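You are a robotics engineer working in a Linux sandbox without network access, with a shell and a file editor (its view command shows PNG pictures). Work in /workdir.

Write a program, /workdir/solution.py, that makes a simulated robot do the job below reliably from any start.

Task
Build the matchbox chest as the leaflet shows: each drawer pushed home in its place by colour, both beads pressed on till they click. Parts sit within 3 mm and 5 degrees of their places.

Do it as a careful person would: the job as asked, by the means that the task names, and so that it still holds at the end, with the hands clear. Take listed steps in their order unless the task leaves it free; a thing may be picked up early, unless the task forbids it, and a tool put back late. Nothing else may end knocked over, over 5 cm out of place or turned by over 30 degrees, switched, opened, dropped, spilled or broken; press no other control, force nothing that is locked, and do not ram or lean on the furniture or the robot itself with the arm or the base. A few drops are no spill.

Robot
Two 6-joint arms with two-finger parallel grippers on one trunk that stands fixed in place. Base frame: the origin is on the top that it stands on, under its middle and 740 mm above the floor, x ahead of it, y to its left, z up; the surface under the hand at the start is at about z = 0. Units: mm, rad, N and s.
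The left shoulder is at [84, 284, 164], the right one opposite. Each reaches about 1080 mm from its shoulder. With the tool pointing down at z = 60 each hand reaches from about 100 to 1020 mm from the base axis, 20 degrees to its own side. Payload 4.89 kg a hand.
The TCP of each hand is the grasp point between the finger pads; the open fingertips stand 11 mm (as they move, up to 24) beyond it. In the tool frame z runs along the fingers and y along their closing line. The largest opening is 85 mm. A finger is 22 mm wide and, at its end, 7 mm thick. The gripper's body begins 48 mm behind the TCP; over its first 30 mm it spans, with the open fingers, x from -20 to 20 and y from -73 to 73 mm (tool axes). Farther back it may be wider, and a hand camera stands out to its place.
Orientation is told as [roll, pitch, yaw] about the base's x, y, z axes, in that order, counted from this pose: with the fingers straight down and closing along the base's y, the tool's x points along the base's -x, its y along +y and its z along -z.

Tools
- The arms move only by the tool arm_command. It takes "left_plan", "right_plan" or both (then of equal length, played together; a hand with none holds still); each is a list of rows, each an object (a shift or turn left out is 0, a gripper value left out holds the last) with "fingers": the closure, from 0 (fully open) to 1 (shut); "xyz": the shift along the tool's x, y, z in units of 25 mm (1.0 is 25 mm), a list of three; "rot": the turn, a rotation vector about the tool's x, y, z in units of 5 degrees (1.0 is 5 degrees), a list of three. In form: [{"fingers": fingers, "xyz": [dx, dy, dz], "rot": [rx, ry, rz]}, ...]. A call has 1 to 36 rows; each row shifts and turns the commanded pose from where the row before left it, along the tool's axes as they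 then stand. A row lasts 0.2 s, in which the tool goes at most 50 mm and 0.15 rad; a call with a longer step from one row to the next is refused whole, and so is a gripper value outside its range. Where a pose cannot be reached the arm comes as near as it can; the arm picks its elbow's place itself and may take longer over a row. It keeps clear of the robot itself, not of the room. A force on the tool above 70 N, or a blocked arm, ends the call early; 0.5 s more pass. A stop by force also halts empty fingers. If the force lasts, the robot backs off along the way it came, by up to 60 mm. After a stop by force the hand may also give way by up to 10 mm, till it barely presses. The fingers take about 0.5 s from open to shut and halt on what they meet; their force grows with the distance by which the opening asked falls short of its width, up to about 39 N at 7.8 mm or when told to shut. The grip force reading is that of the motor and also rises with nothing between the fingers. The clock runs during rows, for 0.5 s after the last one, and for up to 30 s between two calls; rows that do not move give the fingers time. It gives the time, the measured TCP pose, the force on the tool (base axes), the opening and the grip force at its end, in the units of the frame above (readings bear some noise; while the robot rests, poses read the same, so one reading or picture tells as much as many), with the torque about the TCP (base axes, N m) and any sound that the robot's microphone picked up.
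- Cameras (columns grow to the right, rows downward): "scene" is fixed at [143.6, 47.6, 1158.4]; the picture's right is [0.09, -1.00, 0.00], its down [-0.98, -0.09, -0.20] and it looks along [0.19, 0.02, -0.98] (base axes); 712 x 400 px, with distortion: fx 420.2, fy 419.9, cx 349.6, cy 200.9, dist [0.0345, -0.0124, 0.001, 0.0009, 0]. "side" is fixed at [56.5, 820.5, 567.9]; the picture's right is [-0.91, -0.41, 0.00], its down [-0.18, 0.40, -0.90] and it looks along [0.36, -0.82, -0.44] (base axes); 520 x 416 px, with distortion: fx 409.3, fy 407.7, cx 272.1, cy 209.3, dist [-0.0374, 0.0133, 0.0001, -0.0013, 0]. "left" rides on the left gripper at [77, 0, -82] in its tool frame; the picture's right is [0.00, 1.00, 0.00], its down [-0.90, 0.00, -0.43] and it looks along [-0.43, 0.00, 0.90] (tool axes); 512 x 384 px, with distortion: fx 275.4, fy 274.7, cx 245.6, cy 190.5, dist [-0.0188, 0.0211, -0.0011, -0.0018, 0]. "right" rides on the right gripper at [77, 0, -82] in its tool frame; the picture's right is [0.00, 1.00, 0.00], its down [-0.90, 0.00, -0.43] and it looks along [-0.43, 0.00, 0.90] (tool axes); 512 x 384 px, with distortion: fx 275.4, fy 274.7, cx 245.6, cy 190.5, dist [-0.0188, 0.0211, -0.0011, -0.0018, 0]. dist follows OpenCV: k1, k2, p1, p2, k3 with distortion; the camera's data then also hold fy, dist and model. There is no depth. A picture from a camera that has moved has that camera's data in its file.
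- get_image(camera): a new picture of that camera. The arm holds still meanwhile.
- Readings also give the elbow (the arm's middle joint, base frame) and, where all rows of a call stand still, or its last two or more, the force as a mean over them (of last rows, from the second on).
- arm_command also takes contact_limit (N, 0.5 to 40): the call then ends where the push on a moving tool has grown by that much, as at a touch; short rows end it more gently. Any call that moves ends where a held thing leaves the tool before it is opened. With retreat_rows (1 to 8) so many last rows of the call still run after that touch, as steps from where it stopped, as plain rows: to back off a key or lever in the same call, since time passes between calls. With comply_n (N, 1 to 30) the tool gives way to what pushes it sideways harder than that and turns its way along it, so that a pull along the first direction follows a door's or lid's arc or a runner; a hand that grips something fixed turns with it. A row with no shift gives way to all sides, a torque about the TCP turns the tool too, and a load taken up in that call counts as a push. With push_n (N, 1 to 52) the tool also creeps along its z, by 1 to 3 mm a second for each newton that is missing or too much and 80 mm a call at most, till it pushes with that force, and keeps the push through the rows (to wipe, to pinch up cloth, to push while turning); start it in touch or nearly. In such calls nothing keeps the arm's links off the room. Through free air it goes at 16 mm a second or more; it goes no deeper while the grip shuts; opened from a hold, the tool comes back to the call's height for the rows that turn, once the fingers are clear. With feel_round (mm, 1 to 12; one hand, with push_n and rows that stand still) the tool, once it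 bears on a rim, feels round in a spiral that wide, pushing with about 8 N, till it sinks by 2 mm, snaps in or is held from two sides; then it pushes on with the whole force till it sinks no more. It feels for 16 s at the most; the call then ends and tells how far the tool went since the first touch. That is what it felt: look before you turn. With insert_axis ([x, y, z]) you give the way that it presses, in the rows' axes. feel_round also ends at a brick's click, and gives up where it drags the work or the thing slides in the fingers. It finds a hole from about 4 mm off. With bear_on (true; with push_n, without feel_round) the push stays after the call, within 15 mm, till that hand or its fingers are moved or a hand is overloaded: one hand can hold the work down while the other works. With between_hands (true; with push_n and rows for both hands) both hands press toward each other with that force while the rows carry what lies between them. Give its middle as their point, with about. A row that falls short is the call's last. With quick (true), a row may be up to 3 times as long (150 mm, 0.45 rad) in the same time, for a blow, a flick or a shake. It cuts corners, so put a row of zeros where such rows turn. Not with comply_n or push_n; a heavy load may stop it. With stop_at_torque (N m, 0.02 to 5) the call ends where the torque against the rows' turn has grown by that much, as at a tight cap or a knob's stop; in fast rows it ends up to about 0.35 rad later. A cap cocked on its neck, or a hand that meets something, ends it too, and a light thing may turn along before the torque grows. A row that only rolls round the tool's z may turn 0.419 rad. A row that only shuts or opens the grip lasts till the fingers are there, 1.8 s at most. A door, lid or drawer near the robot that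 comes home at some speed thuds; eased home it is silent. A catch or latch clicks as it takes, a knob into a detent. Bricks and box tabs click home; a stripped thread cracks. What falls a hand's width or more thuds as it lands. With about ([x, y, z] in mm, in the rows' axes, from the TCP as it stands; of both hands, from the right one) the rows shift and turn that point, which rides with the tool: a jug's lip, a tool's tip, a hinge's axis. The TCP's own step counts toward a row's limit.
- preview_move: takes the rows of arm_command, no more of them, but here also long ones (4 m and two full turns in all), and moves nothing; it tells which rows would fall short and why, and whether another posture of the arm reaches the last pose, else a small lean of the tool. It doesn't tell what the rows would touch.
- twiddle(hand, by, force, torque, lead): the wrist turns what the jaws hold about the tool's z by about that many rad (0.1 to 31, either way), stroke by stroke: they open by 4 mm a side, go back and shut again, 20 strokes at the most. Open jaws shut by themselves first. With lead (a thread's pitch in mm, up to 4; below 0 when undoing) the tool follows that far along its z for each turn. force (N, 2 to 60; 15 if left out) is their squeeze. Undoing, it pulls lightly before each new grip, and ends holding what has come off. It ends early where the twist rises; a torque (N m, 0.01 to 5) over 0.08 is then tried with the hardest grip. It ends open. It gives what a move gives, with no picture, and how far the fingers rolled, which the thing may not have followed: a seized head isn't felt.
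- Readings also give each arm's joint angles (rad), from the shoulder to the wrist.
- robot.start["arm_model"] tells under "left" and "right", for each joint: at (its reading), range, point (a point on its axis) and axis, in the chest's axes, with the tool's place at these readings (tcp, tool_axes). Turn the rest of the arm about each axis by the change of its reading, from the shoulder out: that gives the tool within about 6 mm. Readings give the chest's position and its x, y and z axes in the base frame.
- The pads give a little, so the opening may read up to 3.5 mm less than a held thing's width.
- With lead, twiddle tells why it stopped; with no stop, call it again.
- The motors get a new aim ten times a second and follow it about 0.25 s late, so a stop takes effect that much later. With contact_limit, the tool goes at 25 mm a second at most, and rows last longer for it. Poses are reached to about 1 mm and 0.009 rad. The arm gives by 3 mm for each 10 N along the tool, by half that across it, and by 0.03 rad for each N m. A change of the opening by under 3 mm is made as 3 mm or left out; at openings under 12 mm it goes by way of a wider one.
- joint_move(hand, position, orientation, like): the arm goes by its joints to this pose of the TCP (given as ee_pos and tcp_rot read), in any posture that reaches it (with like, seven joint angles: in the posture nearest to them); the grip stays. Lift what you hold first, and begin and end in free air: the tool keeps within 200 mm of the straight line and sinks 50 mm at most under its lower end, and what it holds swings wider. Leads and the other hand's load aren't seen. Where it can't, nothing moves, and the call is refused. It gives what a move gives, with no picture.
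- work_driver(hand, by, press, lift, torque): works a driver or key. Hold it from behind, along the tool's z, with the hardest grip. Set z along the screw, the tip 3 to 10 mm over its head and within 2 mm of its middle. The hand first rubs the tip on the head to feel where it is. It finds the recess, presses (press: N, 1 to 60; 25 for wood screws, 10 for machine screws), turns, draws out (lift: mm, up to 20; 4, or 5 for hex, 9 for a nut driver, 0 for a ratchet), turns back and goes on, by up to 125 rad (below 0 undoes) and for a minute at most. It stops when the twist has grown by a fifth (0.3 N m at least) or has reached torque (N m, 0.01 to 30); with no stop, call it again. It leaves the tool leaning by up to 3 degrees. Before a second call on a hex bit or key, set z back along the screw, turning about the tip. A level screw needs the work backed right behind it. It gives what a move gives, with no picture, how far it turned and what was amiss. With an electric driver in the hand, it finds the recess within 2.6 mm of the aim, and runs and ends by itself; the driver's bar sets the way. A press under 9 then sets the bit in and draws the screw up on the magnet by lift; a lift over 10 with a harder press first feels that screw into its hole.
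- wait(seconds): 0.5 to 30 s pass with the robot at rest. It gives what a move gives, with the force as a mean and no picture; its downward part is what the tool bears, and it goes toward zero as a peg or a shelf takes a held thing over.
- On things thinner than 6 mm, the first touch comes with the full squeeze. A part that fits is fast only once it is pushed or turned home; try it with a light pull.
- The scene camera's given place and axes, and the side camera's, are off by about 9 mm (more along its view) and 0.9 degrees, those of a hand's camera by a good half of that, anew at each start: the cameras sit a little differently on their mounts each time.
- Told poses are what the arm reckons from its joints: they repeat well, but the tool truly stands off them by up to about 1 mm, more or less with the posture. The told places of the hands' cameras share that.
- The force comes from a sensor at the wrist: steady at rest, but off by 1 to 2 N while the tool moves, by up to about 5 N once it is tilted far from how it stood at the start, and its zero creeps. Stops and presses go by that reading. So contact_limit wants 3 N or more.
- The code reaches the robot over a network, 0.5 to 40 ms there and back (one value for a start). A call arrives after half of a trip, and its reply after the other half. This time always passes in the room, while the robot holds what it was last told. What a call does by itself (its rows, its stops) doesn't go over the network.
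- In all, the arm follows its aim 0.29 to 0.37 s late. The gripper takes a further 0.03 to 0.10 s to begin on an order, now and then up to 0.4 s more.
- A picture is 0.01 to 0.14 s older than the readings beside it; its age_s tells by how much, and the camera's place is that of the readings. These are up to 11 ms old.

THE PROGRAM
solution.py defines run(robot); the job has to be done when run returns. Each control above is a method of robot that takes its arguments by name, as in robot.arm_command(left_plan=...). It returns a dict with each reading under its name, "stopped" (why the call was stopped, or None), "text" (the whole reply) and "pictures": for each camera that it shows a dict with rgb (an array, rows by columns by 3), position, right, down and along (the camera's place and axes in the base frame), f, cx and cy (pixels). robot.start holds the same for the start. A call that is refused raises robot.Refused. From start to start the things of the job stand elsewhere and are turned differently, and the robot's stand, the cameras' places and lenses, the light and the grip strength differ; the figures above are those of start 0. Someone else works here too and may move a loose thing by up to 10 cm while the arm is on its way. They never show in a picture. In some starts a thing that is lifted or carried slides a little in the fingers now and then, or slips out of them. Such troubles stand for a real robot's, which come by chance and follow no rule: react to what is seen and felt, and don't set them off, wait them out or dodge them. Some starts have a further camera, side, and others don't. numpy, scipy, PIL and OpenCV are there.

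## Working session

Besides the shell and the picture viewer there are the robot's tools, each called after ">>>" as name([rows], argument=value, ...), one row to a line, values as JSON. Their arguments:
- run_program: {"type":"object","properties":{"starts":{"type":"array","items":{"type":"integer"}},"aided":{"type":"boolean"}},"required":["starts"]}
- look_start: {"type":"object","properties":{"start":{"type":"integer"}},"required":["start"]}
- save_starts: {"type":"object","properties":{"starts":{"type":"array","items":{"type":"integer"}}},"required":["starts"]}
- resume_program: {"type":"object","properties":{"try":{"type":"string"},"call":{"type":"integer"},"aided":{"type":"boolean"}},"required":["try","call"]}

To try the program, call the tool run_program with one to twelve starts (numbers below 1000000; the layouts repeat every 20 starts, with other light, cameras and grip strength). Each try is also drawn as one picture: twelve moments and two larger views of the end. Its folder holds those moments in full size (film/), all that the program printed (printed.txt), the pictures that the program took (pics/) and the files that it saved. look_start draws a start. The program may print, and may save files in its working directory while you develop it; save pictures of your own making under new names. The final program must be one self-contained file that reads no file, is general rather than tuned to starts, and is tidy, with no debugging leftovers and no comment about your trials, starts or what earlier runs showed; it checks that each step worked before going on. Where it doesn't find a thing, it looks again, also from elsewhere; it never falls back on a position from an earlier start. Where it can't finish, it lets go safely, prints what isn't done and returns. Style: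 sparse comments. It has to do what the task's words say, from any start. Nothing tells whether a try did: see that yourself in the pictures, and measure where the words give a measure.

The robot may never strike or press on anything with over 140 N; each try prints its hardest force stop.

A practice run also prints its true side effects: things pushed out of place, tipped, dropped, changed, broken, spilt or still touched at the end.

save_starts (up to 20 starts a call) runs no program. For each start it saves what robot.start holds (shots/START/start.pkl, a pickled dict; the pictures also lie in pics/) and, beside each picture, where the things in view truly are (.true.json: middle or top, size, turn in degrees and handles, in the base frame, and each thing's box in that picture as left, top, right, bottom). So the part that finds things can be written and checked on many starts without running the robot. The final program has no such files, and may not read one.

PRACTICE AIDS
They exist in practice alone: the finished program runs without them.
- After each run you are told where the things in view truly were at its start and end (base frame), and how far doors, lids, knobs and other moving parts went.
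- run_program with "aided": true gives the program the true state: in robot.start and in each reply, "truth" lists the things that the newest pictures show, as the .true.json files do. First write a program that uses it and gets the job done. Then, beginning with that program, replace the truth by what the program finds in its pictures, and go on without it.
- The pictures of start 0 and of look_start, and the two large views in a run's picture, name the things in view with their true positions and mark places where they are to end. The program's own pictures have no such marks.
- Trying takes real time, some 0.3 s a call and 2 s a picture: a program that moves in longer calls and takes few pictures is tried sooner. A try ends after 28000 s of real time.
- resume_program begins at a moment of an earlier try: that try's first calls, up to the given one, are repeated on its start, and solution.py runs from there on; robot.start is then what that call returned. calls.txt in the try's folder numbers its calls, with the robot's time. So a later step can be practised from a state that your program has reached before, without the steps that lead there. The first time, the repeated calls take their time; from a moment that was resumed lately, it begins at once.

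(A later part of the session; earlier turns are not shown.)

```bash
cd /workdir; ls; wc -l src/*; cat mk.sh; cat src/d_world.py
```

```text
ba.py
base.py
cal0_left.npy
cal0_right.npy
crop.py
dev.py
e1.py
e2.py
e3.py
ed.py
explore1.py
explore2.py
explore3.py
explore4.py
explore5.py
explore6.py
geo.py
judge.py
lay.py
mk.sh
mont.py
pics
rs.py
runs
shots
show.sh
solution.py
src
start0
stats.py
t1.py
t10.py
t11.py
t12.py
t13.py
t14.py
t15.py
t16.py
t17.py
t18.py
t19.py
t2.py
t20.py
t21.py
t22.py
t23.py
t24.py
t25.py
t26.py
t27.py
t28.py
t29.py
t3.py
t30.py
t31.py
t32.py
t33.py
t34.py
t4.py
t5.py
t6.py
t7.py
t8.py
t9.py
tidy.py
tr.py
v
x
x.sh
  165 src/a_geo.py
  102 src/b_parts.py
  311 src/c_vision.py
  163 src/d_world.py
   58 src/dev_collect.py
  252 src/e_arm.py
   78 src/f_grips.py
  687 src/g_task.py
   58 src/z_dev.py
 1874 total
#!/bin/bash
cd /workdir
if [ "$1" = final ]; then cat src/[a-g]_*.py | grep -v '#DEV' > solution.py; else cat src/[a-g]_*.py src/z_dev.py > solution.py; fi
python3 -c "import solution" && wc -l solution.py


# ---------------------------------------------------------------- what stands where

BASES = {"left": np.array([60.0, 420.0]), "right": np.array([60.0, -420.0])}
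TRUNK = Shape([(box((-60, 82), 58, (0, 118)), None), (box((-30, 45), 32, (0, 700)), None)], step=50)
PEDESTAL = Shape([(lathe([(78, 0), (78, 240)]), None)], step=50)
BOARD = Shape([(box((-165, 135), 420, (-BOARD_TOP, 0)), None)], step=50)  # these about the plinth
CRADLE = Shape([(box(45, 82, (0, 9)), None)], step=50)
STAND = Shape([(box(10, 22.5, (0, 8)), None)], step=50)
STAND_PLACE = shift(-105, 345)
BESIDE_BOARD = Shape([(box((-175, -35), (-700, -495), (-12, 18)), None),
                      (box((-400, -190), (-700, -530), (-12, 85)), None)], step=50)
TOUCHY = 1.3  # a hand may come this much nearer to the board or the table than to other things


def separation(points, things, limit=30.0):
    """Distance from the points to the things, if under the limit."""
    least, low, high = limit, points.min(0) - limit, points.max(0) + limit
    for thing in things:
        corners = apply(thing.T, thing.shape.corners)
        first, last = corners.min(0), corners.max(0)
        if (first < high).all() and (last > low).all():
            near = apply(inv(thing.T), points[((points > first - limit) & (points < last + limit)).all(1)])
            for solid in thing.shape.solids if len(near) else ():
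                least = min(least, solid.distance(near).min() + TOUCHY * (thing.shape is BOARD))
    return least


class World:
    def __init__(self):
        self.plinth = Part("plinth", PLINTH, "brown")
        self.storeys = [Part("storey", STOREY, "wood") for _ in LEAFLET_ROWS]
        self.top = Part("top", TOP, "brown")
        self.crest = Part("crest", CREST, "warm")
        self.beads = [Part("bead", BEAD, "yellow") for _ in range(2)]
        self.drawers = [Part(f"{colour} drawer", DRAWER, colour) for row in LEAFLET_ROWS for colour in row]
        self.loose = [*self.storeys, self.top, *self.drawers, *self.beads, self.crest]
        self.robot = [Part("trunk", TRUNK, None, shift())]
        self.robot += [Part("arm", PEDESTAL, None, shift(*place)) for place in BASES.values()]
        self.fixed = []
        self.board = None
        self.leaflet = np.array([0, 0, 0, -1000.0])

    def lay_out(self, cloud):
        """Place the board about the plinth, and the leaflet by the points seen behind it."""
        plinth = self.plinth
        if plinth.T[0, 0] < 0:
            plinth.T = plinth.T @ turn("z", 180)
        plinth.placed = True
        self.board = shift(*plinth.T[:2, 3], BOARD_TOP) @ turn("z", heading(plinth.T))
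        self.fixed = [Part("board", shape, None, self.board) for shape in (BOARD, CRADLE, BESIDE_BOARD)]
        self.fixed.append(Part("stand", STAND, None, self.board @ STAND_PLACE))
        back = plinth.T[0, 3] + 140
        cloud = cloud[(cloud[:, 0] > back) & (cloud[:, 0] < back + 190) & (cloud[:, 2] > 25) & (cloud[:, 2] < 260)]
        b, c, a = 0, 0, back + 10
        if len(cloud) > 100:
            b, c, a = least_squares(lambda x: cloud[:, 1:] @ x[:2] + x[2] - cloud[:, 0], [0, 0.5, a],
                                    loss="cauchy", f_scale=2).x
        self.leaflet = np.array([1, -b, -c, -a]) / norm([1, b, c])

    def others(self, part=None):
        return [other for other in (self.plinth, *self.loose) if other is not part and other.T is not None]

    def stack(self):
        return [part for part in self.others() if part.placed and part.shape in (PLINTH, STOREY, TOP)]

    def clearance(self, points, obstacles, limit=30.0):
        """Distance from the points to the table, the leaflet and the obstacles, if under the limit."""
        leaflet = -(points @ self.leaflet[:3] + self.leaflet[3]) - 3
        if self.board is not None:
            leaflet = np.maximum(leaflet, abs(points[:, 1] - self.board[1, 3]) - 260)
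        return min(points[:, 2].min() + TOUCHY, leaflet.min(), separation(points, obstacles, limit))

    def covered(self, part, points, margin=0.0):
        """Which points lie over or under the part's body."""
        level = np.concatenate([points[..., :2], np.full_like(points[..., :1], part.middle[2])], -1)
        return part.shape.solids[0].distance(apply(inv(part.T), level)) < margin

    def ground(self, points, others):
        """Height of what a thing would rest on at these points."""
        if self.board is None:
            return np.full(points.shape[:-1], BOARD_TOP)
        height = BOARD_TOP * self.covered(self.fixed[0], points)
        for other in others:
            if other.shape in (PLINTH, STOREY, TOP):
                top = apply(other.T, other.shape.solids[0].corners)[:, 2].max()
                height = np.maximum(height, top * self.covered(other, points, 0 if other.shape is PLINTH else -4))
        return height

    def open_ground(self, points, wide):
        """Which points lie where a part may be: on or by the board, or on the table round it."""
        if self.board is None:
            return (abs(points[..., 1]) < 300) & (points[..., 0] < 560)
        x, y, _ = np.moveaxis(apply(inv(self.board), points), -1, 0)
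        if not wide:
            return (abs(y) < 465) & (x < 190)
        before_leaflet = points @ self.leaflet[:3] + self.leaflet[3] < 0
        return (abs(y) < 490) & (x < 240) & ((abs(y) > 240) | before_leaflet)

    def rest(self, shape, xy, turned, others=()):
        """Pose of the shape when it lies at xy, turned so; over a step it tips."""
        T = shift(*xy) @ turned @ shift(*-shape.middle)
        points = apply(T, shape.skin)
        ground = self.ground(points, others)
        lift, tip = (ground - points[:, 2]).max(), np.zeros(3)
        if np.ptp(ground) > 0 and shape is not BEAD:
            levers = np.c_[np.ones(len(points)), points[:, :2] - xy]
            bounds = [(None, None), (-0.4, 0.4), (-0.4, 0.4)]
            lift, a, b = linprog([1, 0, 0], -levers, points[:, 2] - ground, bounds=bounds).x
            tip = np.array([b, -a, 0])
        return pose((*xy, lift), Rotation.from_rotvec(tip).as_matrix()) @ turned @ shift(*-shape.middle)

    def best_of(self, part, guesses, views, give=(8, 8, 3, 5, 5, 10)):
        """Fit the part from each guess; give the best score and its pose."""
        others = self.others(part)
        spot = apply(guesses[0], [part.shape.middle])
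        views = [v for v in views if v.project(spot)[1][0] and not v.hidden(spot)[0]]
        views = sorted(views, key=lambda v: norm(v.eye[:3, 3] - spot))[:7]
        trials = []
        for guess in guesses:
            if part.shape is BEAD:
                T, share = fit_bead(part, guess, views, others)
            else:
                T, share = fit(part, guess, views, others, (7, 3, 1.5), give)
            upside_down = part.shape is DRAWER and T[2, 2] < -0.5
            trials.append((share + 0.2 * evidence(part, T, views, others) - 0.15 * upside_down, T))
        dbg('best', part.name, sorted([round(t[0], 2) for t in trials])[::-1][:4])  #DEV
        return max(trials, key=lambda trial: trial[0])

    def find(self, part, views, tumbled=False):
        """Search the views for the part; sets its pose, or None."""
        part.T, cell, others, shape = None, 2.5, self.others(part), part.shape
        if shape is CREST:
            score, T = self.best_of(part, [self.board @ STAND_PLACE @ shift(z=1)], views, (2, 2, 1, 2, 2, 2))
            if score > 0.35:
                part.T = T
                return True
        cells = np.moveaxis(np.mgrid[60:700:cell, -760:640:cell, :1], 0, -1)[:, :, 0]
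        supports = others if tumbled else ()
        ground = self.ground(cells, supports)
        free = self.open_ground(cells, tumbled)
        for other in others:
            if other.colour == part.colour or shape is CREST and not other.placed:
                free &= ~self.covered(other, cells, 4)
        places = []
        for turns in shape.rests if tumbled and shape is not BEAD else shape.rests[:1]:
            body = apply(turns[0], shape.solids[0].corners - shape.middle)
            cells[..., 2] = ground - apply(turns[0], shape.corners - shape.middle)[:, 2].min()
            share = plan_view(part.colour, views, cells) * free
            places += [(cells[i, j, :2], yaw, turns) for i, j, yaw in footprints(share, body[:, :2], cell)[:3]]
        best = 0.4 if shape is DRAWER else 0.5
        for nudge in ((0, 0), (6, 0), (-6, 0), (0, 6), (0, -6)):
            for xy, yaw, turns in places:
                guesses = [self.rest(shape, xy + nudge, turn("z", yaw) @ turned, supports) for turned in turns]
                score, T = self.best_of(part, guesses, views)
                if score > best and all(norm(apply(T, shape.middle) - other.middle) > 12 for other in others):
                    best, part.T = score + 0.05, T
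                if best > 0.75:
                    break
            if part.T is not None:
                return True
        return False
```

```bash
cd /workdir; cat src/f_grips.py; cat src/b_parts.py
```

```text
# ---------------------------------------------------------------- grips and seats

Grip = namedtuple("Grip", "cost tool width")  # tool: the hand's pose in the part's axes
Take = namedtuple("Take", "start grip opening")  # start: the part's pose
Plan = namedtuple("Plan", "arm take spin spot")  # it ends in the seat, turned by spin, or at a spot in the open

# way: the direction in; rim, releases: distances from home at which the part meets its seat and may be let go;
# slack: how much sooner it may stop; beside: a shift that sets it on the rim; steps: of the search for the hole;
# view: yaw and lean of the hand that looks at the seat; share: of the part's edges that show there, at the least
Fitting = namedtuple("Fitting", "way rim releases slack beside spins steps view share")


class Seat:
    def __init__(self, name, pool, support, offset):
        self.name, self.pool, self.support, self.offset = name, pool, support, offset
        self.part, self.done = None, False
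        self.fitting = FITTINGS[pool[0].shape]
        self.rim = self.fitting.rim or POST_TOP - offset[2, 3]
        self.entry = self.rim + 5

    @property
    def home(self):
        return self.support.part.T @ self.offset

    def short_of_home(self, distance):
        return self.home @ shift(*-distance * self.fitting.way)

    def vacate(self, T=None):
        self.part.placed, self.part.T, self.part = False, T, None

    def shortfall(self, T):
        """How far from home a part at this pose is; None if it isn't in the seat."""
        if T is not None:
            offset, way = (inv(self.home) @ T)[:3, 3], self.fitting.way
            if norm(np.cross(offset, way)) < 3 and -4 < -offset @ way < self.rim - 3:
                return -offset @ way
        return None


def grips(point, width, yaws, leans, depths, sides=(0,), cost=0.0):
    """Fingertips by depth past the point and by side beside it; the first of each choice is liked best."""
    found = []
    for (i, yaw), lean, (j, depth), side in product(enumerate(yaws), leans, enumerate(depths), sides):
        tool = tool_pose(point, yaw, lean) @ shift(side, 0, depth - tip_length(width))
        found.append(Grip(cost + i + abs(lean - leans[0]) / 10 + j + abs(side) / (width / 4), tool, width))
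    return found


def bite(shape, grip):
    """Area of a finger pad that lies on the shape."""
    pad = np.mgrid[-10.5:11, :1, -37.5:0].reshape(3, -1).T + (0, grip.width / 2 - 1.5, tip_length(grip.width))
    return max((shape.solids[0].distance(apply(grip.tool, pad * (1, side, 1))) < 0).sum() for side in (1, -1))


ALL_ROUND = [0, *(s * a for a in range(15, 181, 15) for s in (1, -1))][:-1]
LENGTHWISE = (0, 15, -15, 30, -30, 48, -48)
GRIPS = {
    STOREY: grips((0, 0, 13.5), 58, (-90, 90), (0, 12, -12, 25, -25, 40, -40), (4, -3), LENGTHWISE),
    TOP: grips((0, 0, 4.5), 59, (-90, 90), (0, 12, -12, 25, -25), (2, -0.5, -3), LENGTHWISE),
    CREST: grips((0, 0, 26), 5.2, (-90, 90), (0, 15, -15, 30, -30), (7,))
    + grips((0, 0, 10.25), 72, (0, 180), (90, -90), (1.2,), (0, 6, -6)),
    BEAD: grips((0, 0, 7), 16, (0, 180), ALL_ROUND, (4, 2), (0, 3, -3, 5, -5)),
    DRAWER: grips((-21, 0, 10), 46.4, (0,), (20, 10, 30, 0, 40), (4, 1))
    + grips((0, 0, 10), 46.4, (0, 180), ALL_ROUND, (5, 0), (0, 12, -12), 5)
    + grips((-5.3, 0, 10), 63.9, (90, -90), ALL_ROUND, (5, 1), (0,), 7),
}
GRIPS = {shape: [grip for grip in choices if bite(shape, grip) > 20] for shape, choices in GRIPS.items()}
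FITTINGS = {
    STOREY: Fitting(-Z, None, (0,), 8, None, (0,), (1.3, 1.3), (-90, 0), 0.4),
    TOP: Fitting(-Z, None, (0,), 8, None, (0,), (1.3, 1.3), (-90, 0), 0.4),
    CREST: Fitting(-Z, 8, (0,), 4.5, -6.5 * X, (0, 180), (0.6, 1.0), (0, 28), 0.27),
    BEAD: Fitting(-Z, 10, (2, 3.5, 5), 4, 4.7 * Y, range(0, 360, 30), (0.8, 0.8), (0, 0), 0.4),
    DRAWER: Fitting(X, 53, range(18, 31, 2), 2.5, None, (0,), (1.2, 0.9), (0, 22), 0.31),
}
NUDGES = ((0, 0), (1, 0), (-1, 0), (0, 1), (0, -1), (0, 0), (1, 1), (-1, -1), (1, -1), (-1, 1),
          (0, 0), (2, 0), (-2, 0), (0, 2), (0, -2))


# ---------------------------------------------------------------- the kit

BOARD_TOP = 12.0
POST_Y, POST_TOP = 57.5, 112.0
BAY_Y = 25.0
LEAFLET_ROWS = (("blue", "green"), ("red", "blue"), ("green", "red"))  # bottom up, left then right
X, Y, Z = np.eye(3)
RING = np.c_[np.cos(np.arange(12) * np.pi / 6), np.sin(np.arange(12) * np.pi / 6), np.zeros(12)]


def window(centre, normal, across, width, height):
    """A rectangular hole in a face, as its outline and the face's normal."""
    up = np.cross(normal, across)
    return np.array([centre + a * across * width / 2 + b * up * height / 2
                     for a, b in ((-1, -1), (1, -1), (1, 1), (-1, 1))]), normal


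def post_holes(height):
    return [window(y * Y + z * Z, n, X, 7.7, 7.7) for y in (-POST_Y, POST_Y) for z, n in ((0, -Z), (height, Z))]


def cues(dark, light, normal, sign=1):
    """Pairs of places that tell one side from another: the first is darker (sign 1) or it is not (-1)."""
    return [(*a, *b, *normal, sign) for a, b in zip(*np.broadcast_arrays(dark, light))]


class Shape:
    """Solids with their colour (None: the part's own), holes in the first one, and the ways to rest.

    Each of these, upright first, has one footprint: an axis, the tips about it, and a step of yaw.
    """

    def __init__(self, pieces, holes=(), cues=(), rests=(), step=4.0):
        self.solids = [solid for solid, _ in pieces]
        self.colours = [colour for _, colour in pieces]
        self.cues = np.reshape(cues, (-1, 10))
        self.rests = [[turn("z", yaw) @ turn(axis, tip) for tip in tips for yaw in range(0, 360, spin)]
                      for axis, tips, spin in rests]
        self.lies = [turn(axis, tip) for axis, tips, _ in rests for tip in tips]
        self.skin = np.vstack([solid.skin(step) for solid in self.solids])
        self.corners = np.vstack([solid.corners for solid in self.solids])
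        self.middle = (self.solids[0].corners.min(0) + self.solids[0].corners.max(0)) / 2
        self.radius = norm(self.corners - self.middle, axis=1).max()
        rows = []
        for k, solid in enumerate(self.solids):
            for a, b, first, second in solid.edges:
                rows += [(*p, *(b - a) / norm(b - a), *first, *second, *(first + second), k, 0)
                         for p in along(a, b, step)]
        for outline, normal in holes:
            for a, b in zip(outline, np.roll(outline, -1, 0)):
                inward = outline.mean(0) - (a + b) / 2
                trim = (b - a) * (0.12 if norm(b - a) < 10 else 0.04)
                rows += [(*p, *(b - a) / norm(b - a), *normal, *normal, *inward / norm(inward), 0, 1)
                         for p in along(a + trim, b - trim, min(step, norm(b - a) / 4))]
        rows = np.array(rows)
        self.point, self.tangent, self.first, self.second, self.outward = np.split(rows[:, :15], 5, axis=1)
        self.piece, self.hole = rows[:, 15].astype(int), rows[:, 16] > 0
        self.sharp = (self.first * self.second).sum(1) < 0.3


POST = [(3.1, 12), (3.1, POST_TOP - 3), (2.2, POST_TOP - 0.9), (0.8, POST_TOP)]
PLINTH = Shape([(box(37, 74, (0, 12)), None), (lathe(POST, -POST_Y), "wood"), (lathe(POST, POST_Y), "wood")],
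               rests=[("x", [0], 360)])

BAYS = np.array([(29, y, 20.5) for y in (-43, -37, -31, -19, -13, -7, 7, 13, 19, 31, 37, 43)])
PILLARS = np.sign(BAYS) * (29, 57, 19)
STOREY = Shape([(box(29, 66, (0, 27)), None)],
               post_holes(27) + [window(-29 * X + y * Y + 13.5 * Z, -X, Y, 47.6, 22.2) for y in (-BAY_Y, BAY_Y)],
               cues(BAYS - 58 * X, PILLARS - 58 * X, -X) + cues(BAYS, PILLARS, X, -1),
               [("x", [0], 180), ("y", [90, -90], 360)])

SLOT = np.array([(18, y, 9) for y in range(-10, 11, 4)])
TOP = Shape([(box(29.5, 72, (0, 9)), None)], post_holes(9) + [window(18 * X + 9 * Z, Z, X, 5.6, 30.6)],
            cues(SLOT, SLOT - 8 * X, Z) + cues(SLOT - 36 * X, SLOT - 28 * X, Z, -1), [("x", [0], 180)])

GABLE = Solid([(x, s * y, z) for x in (-2.6, 2.6) for s in (-1, 1) for y, z in ((36, 8), (36, 12.5), (9, 40))])
CREST = Shape([(GABLE, None), (box(2.5, 14.5, (0, 8)), None)],
              rests=[("x", [0], 360), ("y", [90], 180), ("x", [134.5, -134.5, 180], 360)], step=2.5)

BEAD = Shape([(lathe([(6.2, 0), (8, 2.2), (8, 11.5), (4, 16)], n=20), None)], [(3.3 * RING[::2], -Z)],
             rests=[("y", [0], 360), ("y", [90, 139], 6), ("y", [180], 360)], step=2.5)

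KNOB = Solid([(x, r * c, 10 + r * s) for c, s, _ in RING
              for x, r in ((-31, 2), (-33, 4.4), (-35.5, 4.4), (-37.3, 1.5))])
DRAWER = Shape([(box((-27, 26.6), 23.2, (0, 20)), None), (KNOB, "yellow")], [window(20 * Z, Z, X, 48.2, 42)],
               cues([(-34, y, 11) for y in (-16, -13, 13, 16)], 1.2 * RING[::3] + (-34, 0, 11), 0 * Z),
               [("x", [0], 90), ("x", [90, -90], 180), ("y", [90], 360), ("x", [180], 90)], 3.0)
KNOB_ALONE = Shape([(KNOB, "yellow")], step=1.5)


class Part:
    def __init__(self, name, shape, colour, T=None):
        self.name, self.shape, self.colour, self.T = name, shape, colour, T
        self.placed, self.tries = False, 0
        self.tumbled = False  # it may lie any way up
        self.misses = []  # poses of the hand at which it got no hold

    @property
    def middle(self):
        return apply(self.T, self.shape.middle)
```

```bash
cd /workdir; sed -n 1,360p src/g_task.py
```

```text
# ---------------------------------------------------------------- the job

SPOT_YAWS = (0, 30, -30, 60, -60, 90, -90, 135, -135, 180)
HANDOVERS = [shift(x, 0, z) @ turn("z", yaw) for x, z in ((370, 215), (430, 260)) for yaw in (0, 20, -20, 35, -35)]
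HOME, NEARLY_HOME = 1.6, 2.8  # how far short a part may be seen to sit; the second if more pushing doesn't help
PLAIN = {STOREY: 0.6, TOP: 0.6, DRAWER: 0.35, BEAD: 0.35, CREST: 0.2}  # least share of the edges that show close by
LENS = np.array([77.0, 0, -82])
SURVEY = (  # x, y, z, yaw, lean, roll of the right hand
    (338, 200, 320, 0, -20, 0), (338, -50, 320, 0, -20, 0), (298, 50, 272, -80, -15, 0), (366, 18, 185, -85, 5, 0),
    (385, -83, 190, -40, -20, 0), (291, -30, 170, 0, 22, 0), (340, -99, 175, 0, 0, 20), (339, 59, 175, 0, 0, -20),
    (385, -57, 190, 40, -20, 0), (362, -97, 185, 80, 5, 0), (327, 100, 270, 70, -15, 0), (318, 230, 230, 0, 0, 0),
)


def aimed(eye, target, yaw):
    """Tool pose that has the camera at eye and the target just under the fingertips in its picture."""
    d = (target - eye) @ turn("z", yaw)[:3, :3] / norm(target - eye)
    T = tool_pose((0, 0, 0), yaw, np.degrees(np.arcsin(d[0])) - 18, np.degrees(np.arctan2(d[1], -d[2])))
    T[:3, 3] = eye - apply(T, LENS)
    return T


class Builder:
    def __init__(self, robot):
        self.robot = robot
        self.world = World()
        self.left, self.right = self.arms = [Arm(robot, side, self.world) for side in ("left", "right")]
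        self.arm, self.inspected, self.searches = self.right, None, 0
        world = self.world
        base = SimpleNamespace(part=world.plinth)
        storeys = [Seat(f"storey {k + 1}", world.storeys, base, shift(z=12 + 27 * k)) for k in range(3)]
        top = Seat("top", [world.top], base, shift(z=93))
        beads = [Seat(f"{side} bead", world.beads, base, shift(0, y, 102))
                 for side, y in (("left", POST_Y), ("right", -POST_Y))]
        drawers = [Seat(f"{colour} drawer of {storey.name}", [d for d in world.drawers if d.colour == colour],
                        storey, shift(-0.8, y, 2.5))
                   for storey, row in zip(storeys, LEAFLET_ROWS) for colour, y in zip(row, (BAY_Y, -BAY_Y))]
        self.seats = [*storeys, top, *beads, Seat("crest", [world.crest], top, shift(18, 0, 1)), *drawers]

    def partner(self, arm):
        return self.left if arm is self.right else self.right

    def use(self, arm):
        self.partner(arm).park()
        self.arm = arm
        return arm

    def nearest(self, point):
        """Both arms, the one on the point's side first."""
        return self.arms if point[1] > self.world.board[1, 3] + 60 else self.arms[::-1]

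    # ---- looking

    def tour(self, arm):
        self.use(arm).fingers(85)
        views = []
        for x, y, z, yaw, lean, roll in SURVEY:
            if arm.go(tool_pose((x, arm.sign * (y + 90) - 90, z), arm.sign * yaw, lean, arm.sign * roll)):
                views.append(arm.picture())
        return views

    def survey(self):
        world = self.world
        for arm in self.arms:
            arm.move(shift(min(0, 380 - arm.T[0, 3])) @ arm.T)
        views, cloud = [], []
        for arm in (self.right, self.left):
            views.append(self.tour(arm))
            cloud.append(calibrate(arm.camera, views[-1]))
            dbg('cal', arm.side, arm.camera.correction[:3, 3].round(1), len(cloud[-1]))  #DEV
        views = views[0] + views[1]
        if not world.find(world.plinth, views) and not world.find(world.plinth, self.tour(self.right)):
            raise Trouble("the plinth is not to be seen")
        world.lay_out(np.vstack(cloud))
        views += self.scan(apply(world.board, [(0, 370, 0), (0, -370, 0)]), (180, 90, -90))
        for part in world.loose:
            world.find(part, views)
            dbg('found', part)  #DEV
        for part in world.loose:
            if part.T is None:
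                self.search(part)

    def look(self, arm, target, azimuth, elevation, distance):
        """A picture of the target from that side, if the hand can get there."""
        eye = target + distance * turn("yz", (-elevation, azimuth))[:3, 0]
        now = tool_angles(arm.T)[0]

        def effort(T):
            yaw, lean, roll = tool_angles(T)
            return np.hypot(lean, roll) + 0.12 * abs(wrap(yaw - now))

        poses = sorted((aimed(eye, target, yaw) for yaw in range(0, 360, 30)), key=effort)
        for T in [T for T in poses if abs(arm.wind(T)) < 150 and T[2, 3] < 350 and arm.clearance(T) > 15][:3]:
            if arm.go(T):
                return arm.picture()
        return None

    def scan(self, places, azimuths):
        views = []
        for place in places:
            arm = self.use(self.nearest(place)[0])
            arm.fingers(85)
            views += [self.look(arm, place, azimuth, 66, 320) for azimuth in azimuths]
        return [view for view in views if view]

    def search(self, part, near=None):
        """Find a part anew: about where it was, then everywhere, each time from other sides."""
        world, part.T = self.world, None
        azimuths = np.array([180, 90, 0, -90]) + 25 * self.searches
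        self.searches += 1
        areas = [apply(world.board, [(-50, y, 0) for y in (340, 130, -130, -340)])]
        if near is not None:
            areas.insert(0, [np.array([np.clip(near[0], 200, 440), near[1], 20])])
        for places in areas:
            views = self.scan(places, azimuths)
            for tumbled in {part.tumbled, True}:
                if world.find(part, views, tumbled):
                    part.tumbled = tumbled
                    return True
        return False

    def strays(self, views):
        """Loose parts that should show in the views and don't."""
        lost = []
        for part in self.world.others():
            others = self.world.others(part)
            near = [v for v in views if not part.placed and norm(v.eye[:3, 3] - part.middle) < 300
                    and len(visible_edges(part, part.T, v, others)[0]) > (20 if part.shape is BEAD else 50)]
            if near and fit(part, part.T, near, others, (3, 1.5), (2, 2, 2, 3, 3, 3))[1] < 0.25:
                lost.append(part)
        return lost

    def examine(self, arm, part):
        """Look at a part closely from several sides, to know just how it lies; False if it is gone."""
        world, shape = self.world, part.shape
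        elevation, distance = {BEAD: (52, 150), STOREY: (50, 220), TOP: (62, 220)}.get(shape, (60, 190))
        facing = heading(part.T) if shape is not BEAD else 0
        unsure = part.tumbled and shape is DRAWER
        elevation -= 10 * unsure
        self.use(arm).fingers(85)
        views = []
        for azimuth in facing + np.array([180, 0, 90, -90]):
            looks = (self.look(arm, part.middle, azimuth + aside, elevation + higher, distance + 4 * higher)
                     for aside, higher in ((0, 0), (25, 0), (-25, 0), (0, 14)))
            views += islice(filter(None, looks), 1)
            plain = shape is CREST or abs(evidence(part, part.T, views, world.others(part))) > 0.25
            if len(views) > 1 and plain and not unsure:
                break
        if not views:
            raise Trouble(f"the {part.name} can't be looked at")
        up = "xyz"[np.argmax(abs(part.T[2, :3]))]
        turns = [turn(up, angle) for angle in range(0, 360, {DRAWER: 90, STOREY: 180, TOP: 180}.get(shape, 360))]
        if unsure:
            turns += [turned @ turn("x", 180) for turned in turns]
        guesses = [part.T @ shift(*shape.middle) @ turned @ shift(*-shape.middle) for turned in turns]
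        score, T = world.best_of(part, guesses, views)
        found = score > 0.4
        if found:
            part.T = T
        dbg('examined', part, round(score, 2), len(views))  #DEV
        lost = [other for other in self.strays(views) if other is not part] + ([] if found else [part])
        self.recover(lost)
        return not lost

    def recover(self, lost):
        places = [part.middle for part in lost]
        for part in lost:
            dbg('lost', part)  #DEV
            part.T = None
        for part, place in zip(lost, places):
            self.search(part, place)
            dbg('found again', part)  #DEV

    def inspect(self, arm, seat, tool=None):
        """Pictures of a seat from both sides, best with the hand turned as it will work there."""
        tool = tool_pose((0, 0, 0), *seat.fitting.view) if tool is None else tool
        target = apply(seat.home, {STOREY: 20 * Z, DRAWER: -27 * X}.get(seat.pool[0].shape, 0 * Z))
        self.use(arm).fingers(85)
        views = []
        for side in (-70, 70, 0):
            for distance in (150, 180, 210, 250):
                T = pose((0, 0, 0), tool[:3, :3])
                T[:3, 3] = target - apply(T, LENS + distance * np.array([-0.33, 0, 0.94]) + side * distance / 180 * Y)
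                if arm.clearance(T) > 15 and arm.go(T):
                    views.append(arm.picture())
                    break
        self.inspected = arm, tool, seat, views
        return views

    def refit(self, views, seat, level=True):
        """Fit the chest as a whole, then the part that bears the seat, which has some play."""
        world, support = self.world, seat.support.part

        def carry(moved, T):
            moved.T = T
            for other in self.seats:
                if other.part and other.part is not moved:
                    other.part.T = other.home

        carry(world.plinth, world.plinth.T)
        T, share = fit(world.plinth, world.plinth.T, views, world.others(), (3, 1.5, 1), (2, 2, 1, 0.01, 0.01, 1),
                       riders=world.stack()[1:])
        dbg('chest', T[:3, 3].round(2), round(heading(T), 2), round(share, 2))  #DEV
        if share > 0.25:
            carry(world.plinth, shift(*T[:3, 3]) @ turn("z", heading(T)))
            T, share = fit(support, support.T, views, world.others(), (1.5, 1), (0.15, 0.15, 0.01, 0.01, 0.01, 0.1))
            dbg('support', (T - support.T)[:3, 3].round(2), round(heading(T), 2), round(share, 2))  #DEV
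            if level:
                T[2, 3] += BOARD_TOP - world.plinth.T[2, 3]
                world.plinth.T[2, 3] = BOARD_TOP
                carry(support, T)

    def sighting(self, seat, part, views):
        """The pose on or by its way in at which the part is seen best; None if it isn't seen there."""
        way, others = seat.fitting.way, self.world.others(part)
        probe, give = part, [*np.where(way, 10, 1), 2, 2, 2]
        if part.shape is DRAWER:
            probe, give = Part("knob", KNOB_ALONE, None, seat.home), (10, 0.3, 0.3, 0.01, 0.01, 0.01)
        seen, best = None, seat.fitting.share
        for short in np.arange(0, seat.entry, 7):
            T, share = fit(probe, seat.short_of_home(short), views, others, (4, 2, 1), give)
            if short == 0 or share > best: dbg('verify', part.name, short, (inv(seat.home) @ T)[:3, 3].round(2), round(gap(T, seat.home)[1], 1), round(share, 2))  #DEV
            if share > best:
                seen, best = T, share + 0.05
        return seen

    # ---- planning

    def takes(self, arm, part):
        """Grips, the best first, with which the hand fits round the part as it lies."""
        options = []
        for spin, grip in product(range(0, 180, 30) if part.shape is BEAD else (0,), GRIPS[part.shape]):
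            start = part.T @ turn("z", spin)
            tool = start @ grip.tool
            lean = np.degrees(np.arccos(np.clip(-tool[2, 2], -1, 1)))
            if lean < 55 and abs(tool[2, 1]) < 0.45 and abs(arm.wind(tool)) < 168:
                cost = grip.cost + max(0, lean - 25) / 5 + abs(arm.wind(tool)) / 300
                options += [(cost + k, Take(start, grip, min(85, grip.width + spare)))
                            for k, spare in enumerate((14, 8))]
        for _, take in sorted(options, key=lambda option: option[0]):
            tool = take.start @ take.grip.tool
            if (not any(alike(tool, miss, 4, 20) for miss in part.misses)
                    and all(arm.clearance(tool @ shift(z=-back), take.opening) > 2.4 for back in (0, 12, 28, 45))
                    and arm.clearance(tool, take.grip.width, part) > 1.8):
                yield take

    def can_let_go(self, arm, part, tool, width):
        return abs(arm.wind(tool)) < 168 and all(arm.clearance(tool @ shift(z=-back), width + spare, part) > 2.2
                                                 for back, spare in ((0, 0), (0, 9), (45, 9)))

    def release(self, arm, part, seat, tool, width):
        """How far short of home the hand has to let go; None if it can't put the part in."""
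        for short in seat.fitting.releases:
            T = seat.short_of_home(short) @ tool
            if T[2, 2] < 0.05 and self.can_let_go(arm, part, T, width):
                return short
        return None

    def blockers(self, seat):
        """Loose parts that lie where the hand and its part have to pass on their way in."""
        shape = seat.pool[0].shape
        grip = GRIPS[shape][0]
        points = np.vstack([apply(grip.tool, hand_skin(round(grip.width + 9))), shape.skin])
        shorts = np.linspace(seat.fitting.releases[0], seat.entry + 20, 8)
        swept = np.vstack([apply(seat.short_of_home(short), points) for short in shorts])
        return [part for part in self.world.others() if not part.placed and separation(swept, [part], 5) < 4]

    def direct(self, arm, part, seat):
        """Plans to take the part straight to its seat."""
        for take in self.takes(arm, part):
            grip = take.grip

            def awkwardness(spin):
                yaw = tool_angles(seat.home @ spin @ grip.tool)[0]
                return abs(yaw + 60 * arm.sign * (grip.tool[2, 2] > -0.6)) - 10 * spin[0, 0]

            for spin in sorted((turn("z", angle) for angle in seat.fitting.spins), key=awkwardness):
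                short = self.release(arm, part, seat, spin @ grip.tool, grip.width)
                if short is not None:
                    first, last = (seat.short_of_home(way) @ spin @ grip.tool for way in (seat.entry + 14, short))
                    if arm.clearance(first, grip.width, part) > 2.2 and arm.reaches(take.start @ grip.tool, last):
                        yield Plan(arm, take, spin, None)

    def spots(self, arm, part, tipped):
        """Poses in which the part may be put down: on the board, in easy reach, away from all else."""
        world, radius = self.world, part.shape.radius
        grid = product(range(-125, 71, 10), [y for y in range(-350, 351, 10) if abs(y) > 110 + radius], (0,))
        places = apply(world.board, list(grid))[:, :2]
        own, other = (norm(places - BASES[a.side], axis=1) for a in (arm, self.partner(arm)))
        away = norm(places - part.middle[:2], axis=1)
        things = np.vstack([apply(t.T, t.shape.skin[::3])[:, :2] for t in world.others(part) + world.fixed[3:]])
        room = KDTree(things).query(places)[0] - radius
        free = (places[:, 0] > 260) & (own > 300) & (other > 440) & (room > 10) & ((away > 50) | bool(arm.held))
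        poses = []
        while free.any() and len(poses) < 3 * len(SPOT_YAWS):
            place = places[free][np.argmax((np.minimum(room, 80) - 0.08 * away)[free])]
            poses += [world.rest(part.shape, place, turn("z", yaw) @ tipped) for yaw in SPOT_YAWS]
            free &= norm(places - place, axis=1) > 80
        return poses

    def can_put_down(self, arm, part, tool, width):
        return tool[2, 2] < -0.57 and abs(tool[2, 1]) < 0.2 and self.can_let_go(arm, part, tool, width)

    def staged(self, arm, part, tipped):
        """Plans to put the part down in the open, where it is better to take."""
        spots = self.spots(arm, part, tipped)
        for take in self.takes(arm, part):
            for spot in spots:
                first, last = take.start @ take.grip.tool, spot @ take.grip.tool
                if self.can_put_down(arm, part, last, take.grip.width) and arm.reaches(first, last):
                    yield Plan(arm, take, None, spot)

    def plans(self, part, seat):
        """Plans for the part, the best first; with no seat, only to move it out of the way."""
        arms = self.nearest(part.middle)
        for arm in (*arms, arms[0]) if seat else ():
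            yield from self.direct(self.use(arm), part, seat)
        for tipped, arm in product(part.shape.lies, arms):
            if tipped[2, 2] > part.T[2, 2] - 0.4:
                yield from self.staged(self.use(arm), part, tipped)
        if part.shape is BEAD and part.T[2, 2] < 0.5:
            part.T = shift(*part.middle - BEAD.middle)  # it is round enough to be moved by any grip
            yield from self.plans(part, None)

    # ---- handling

    def pick(self, arm, part, take):
        """Take the part; False if it has been moved meanwhile or isn't held."""
        world, grip, part.T = self.world, take.grip, take.start
        hover = part.T @ grip.tool @ shift(z=-45)
        self.use(arm).fingers(85 if arm.clearance(hover, 85) > 5 else take.opening)
        arm.travel(hover)
        view = arm.picture()
        turning = np.multiply((0.5, 0.5, 2), 0.3 if part.shape is BEAD else 1)
        T, share = fit(part, part.T, [view], world.others(part), (5, 2, 1), (1.5, 1.5, 0.7, *turning))
        dbg('hover', part.name, (T - part.T)[:3, 3].round(2), np.round(gap(T, part.T), 2), round(share, 2))  #DEV
        there = share > PLAIN[part.shape] and gap(T, part.T)[0] < 4
        lost = [other for other in self.strays([view]) if other is not part] + ([] if there else [part])
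        if lost:
            self.recover(lost)
            return False
        if T[2, 2] > 0.999 and abs(T[2, 3] - BOARD_TOP) < 1.5 and part.shape is not CREST:
            T = shift(*T[:2, 3], BOARD_TOP) @ turn("z", heading(T))
        part.T = T
        tool = T @ grip.tool
        arm.fingers(take.opening)
        arm.move(tool @ shift(z=-30))
        arm.feel(tool[:3, 3] - arm.aim[:3, 3], 5)
        miss = apply(inv(arm.T), tool[:3, 3])
        dbg('down', miss.round(2), arm.force)  #DEV
        if norm(miss) < 2.5 and arm.grab(part, shift(miss[0], 0, miss[2]) @ inv(grip.tool), grip.width):
            part.misses = []
            arm.move(shift(z=35) @ arm.T)
            return True
        dbg('not gripped', arm.opening)  #DEV
        part.misses.append(tool)
        arm.fingers(take.opening)
        arm.move(arm.T @ shift(z=-50))
```

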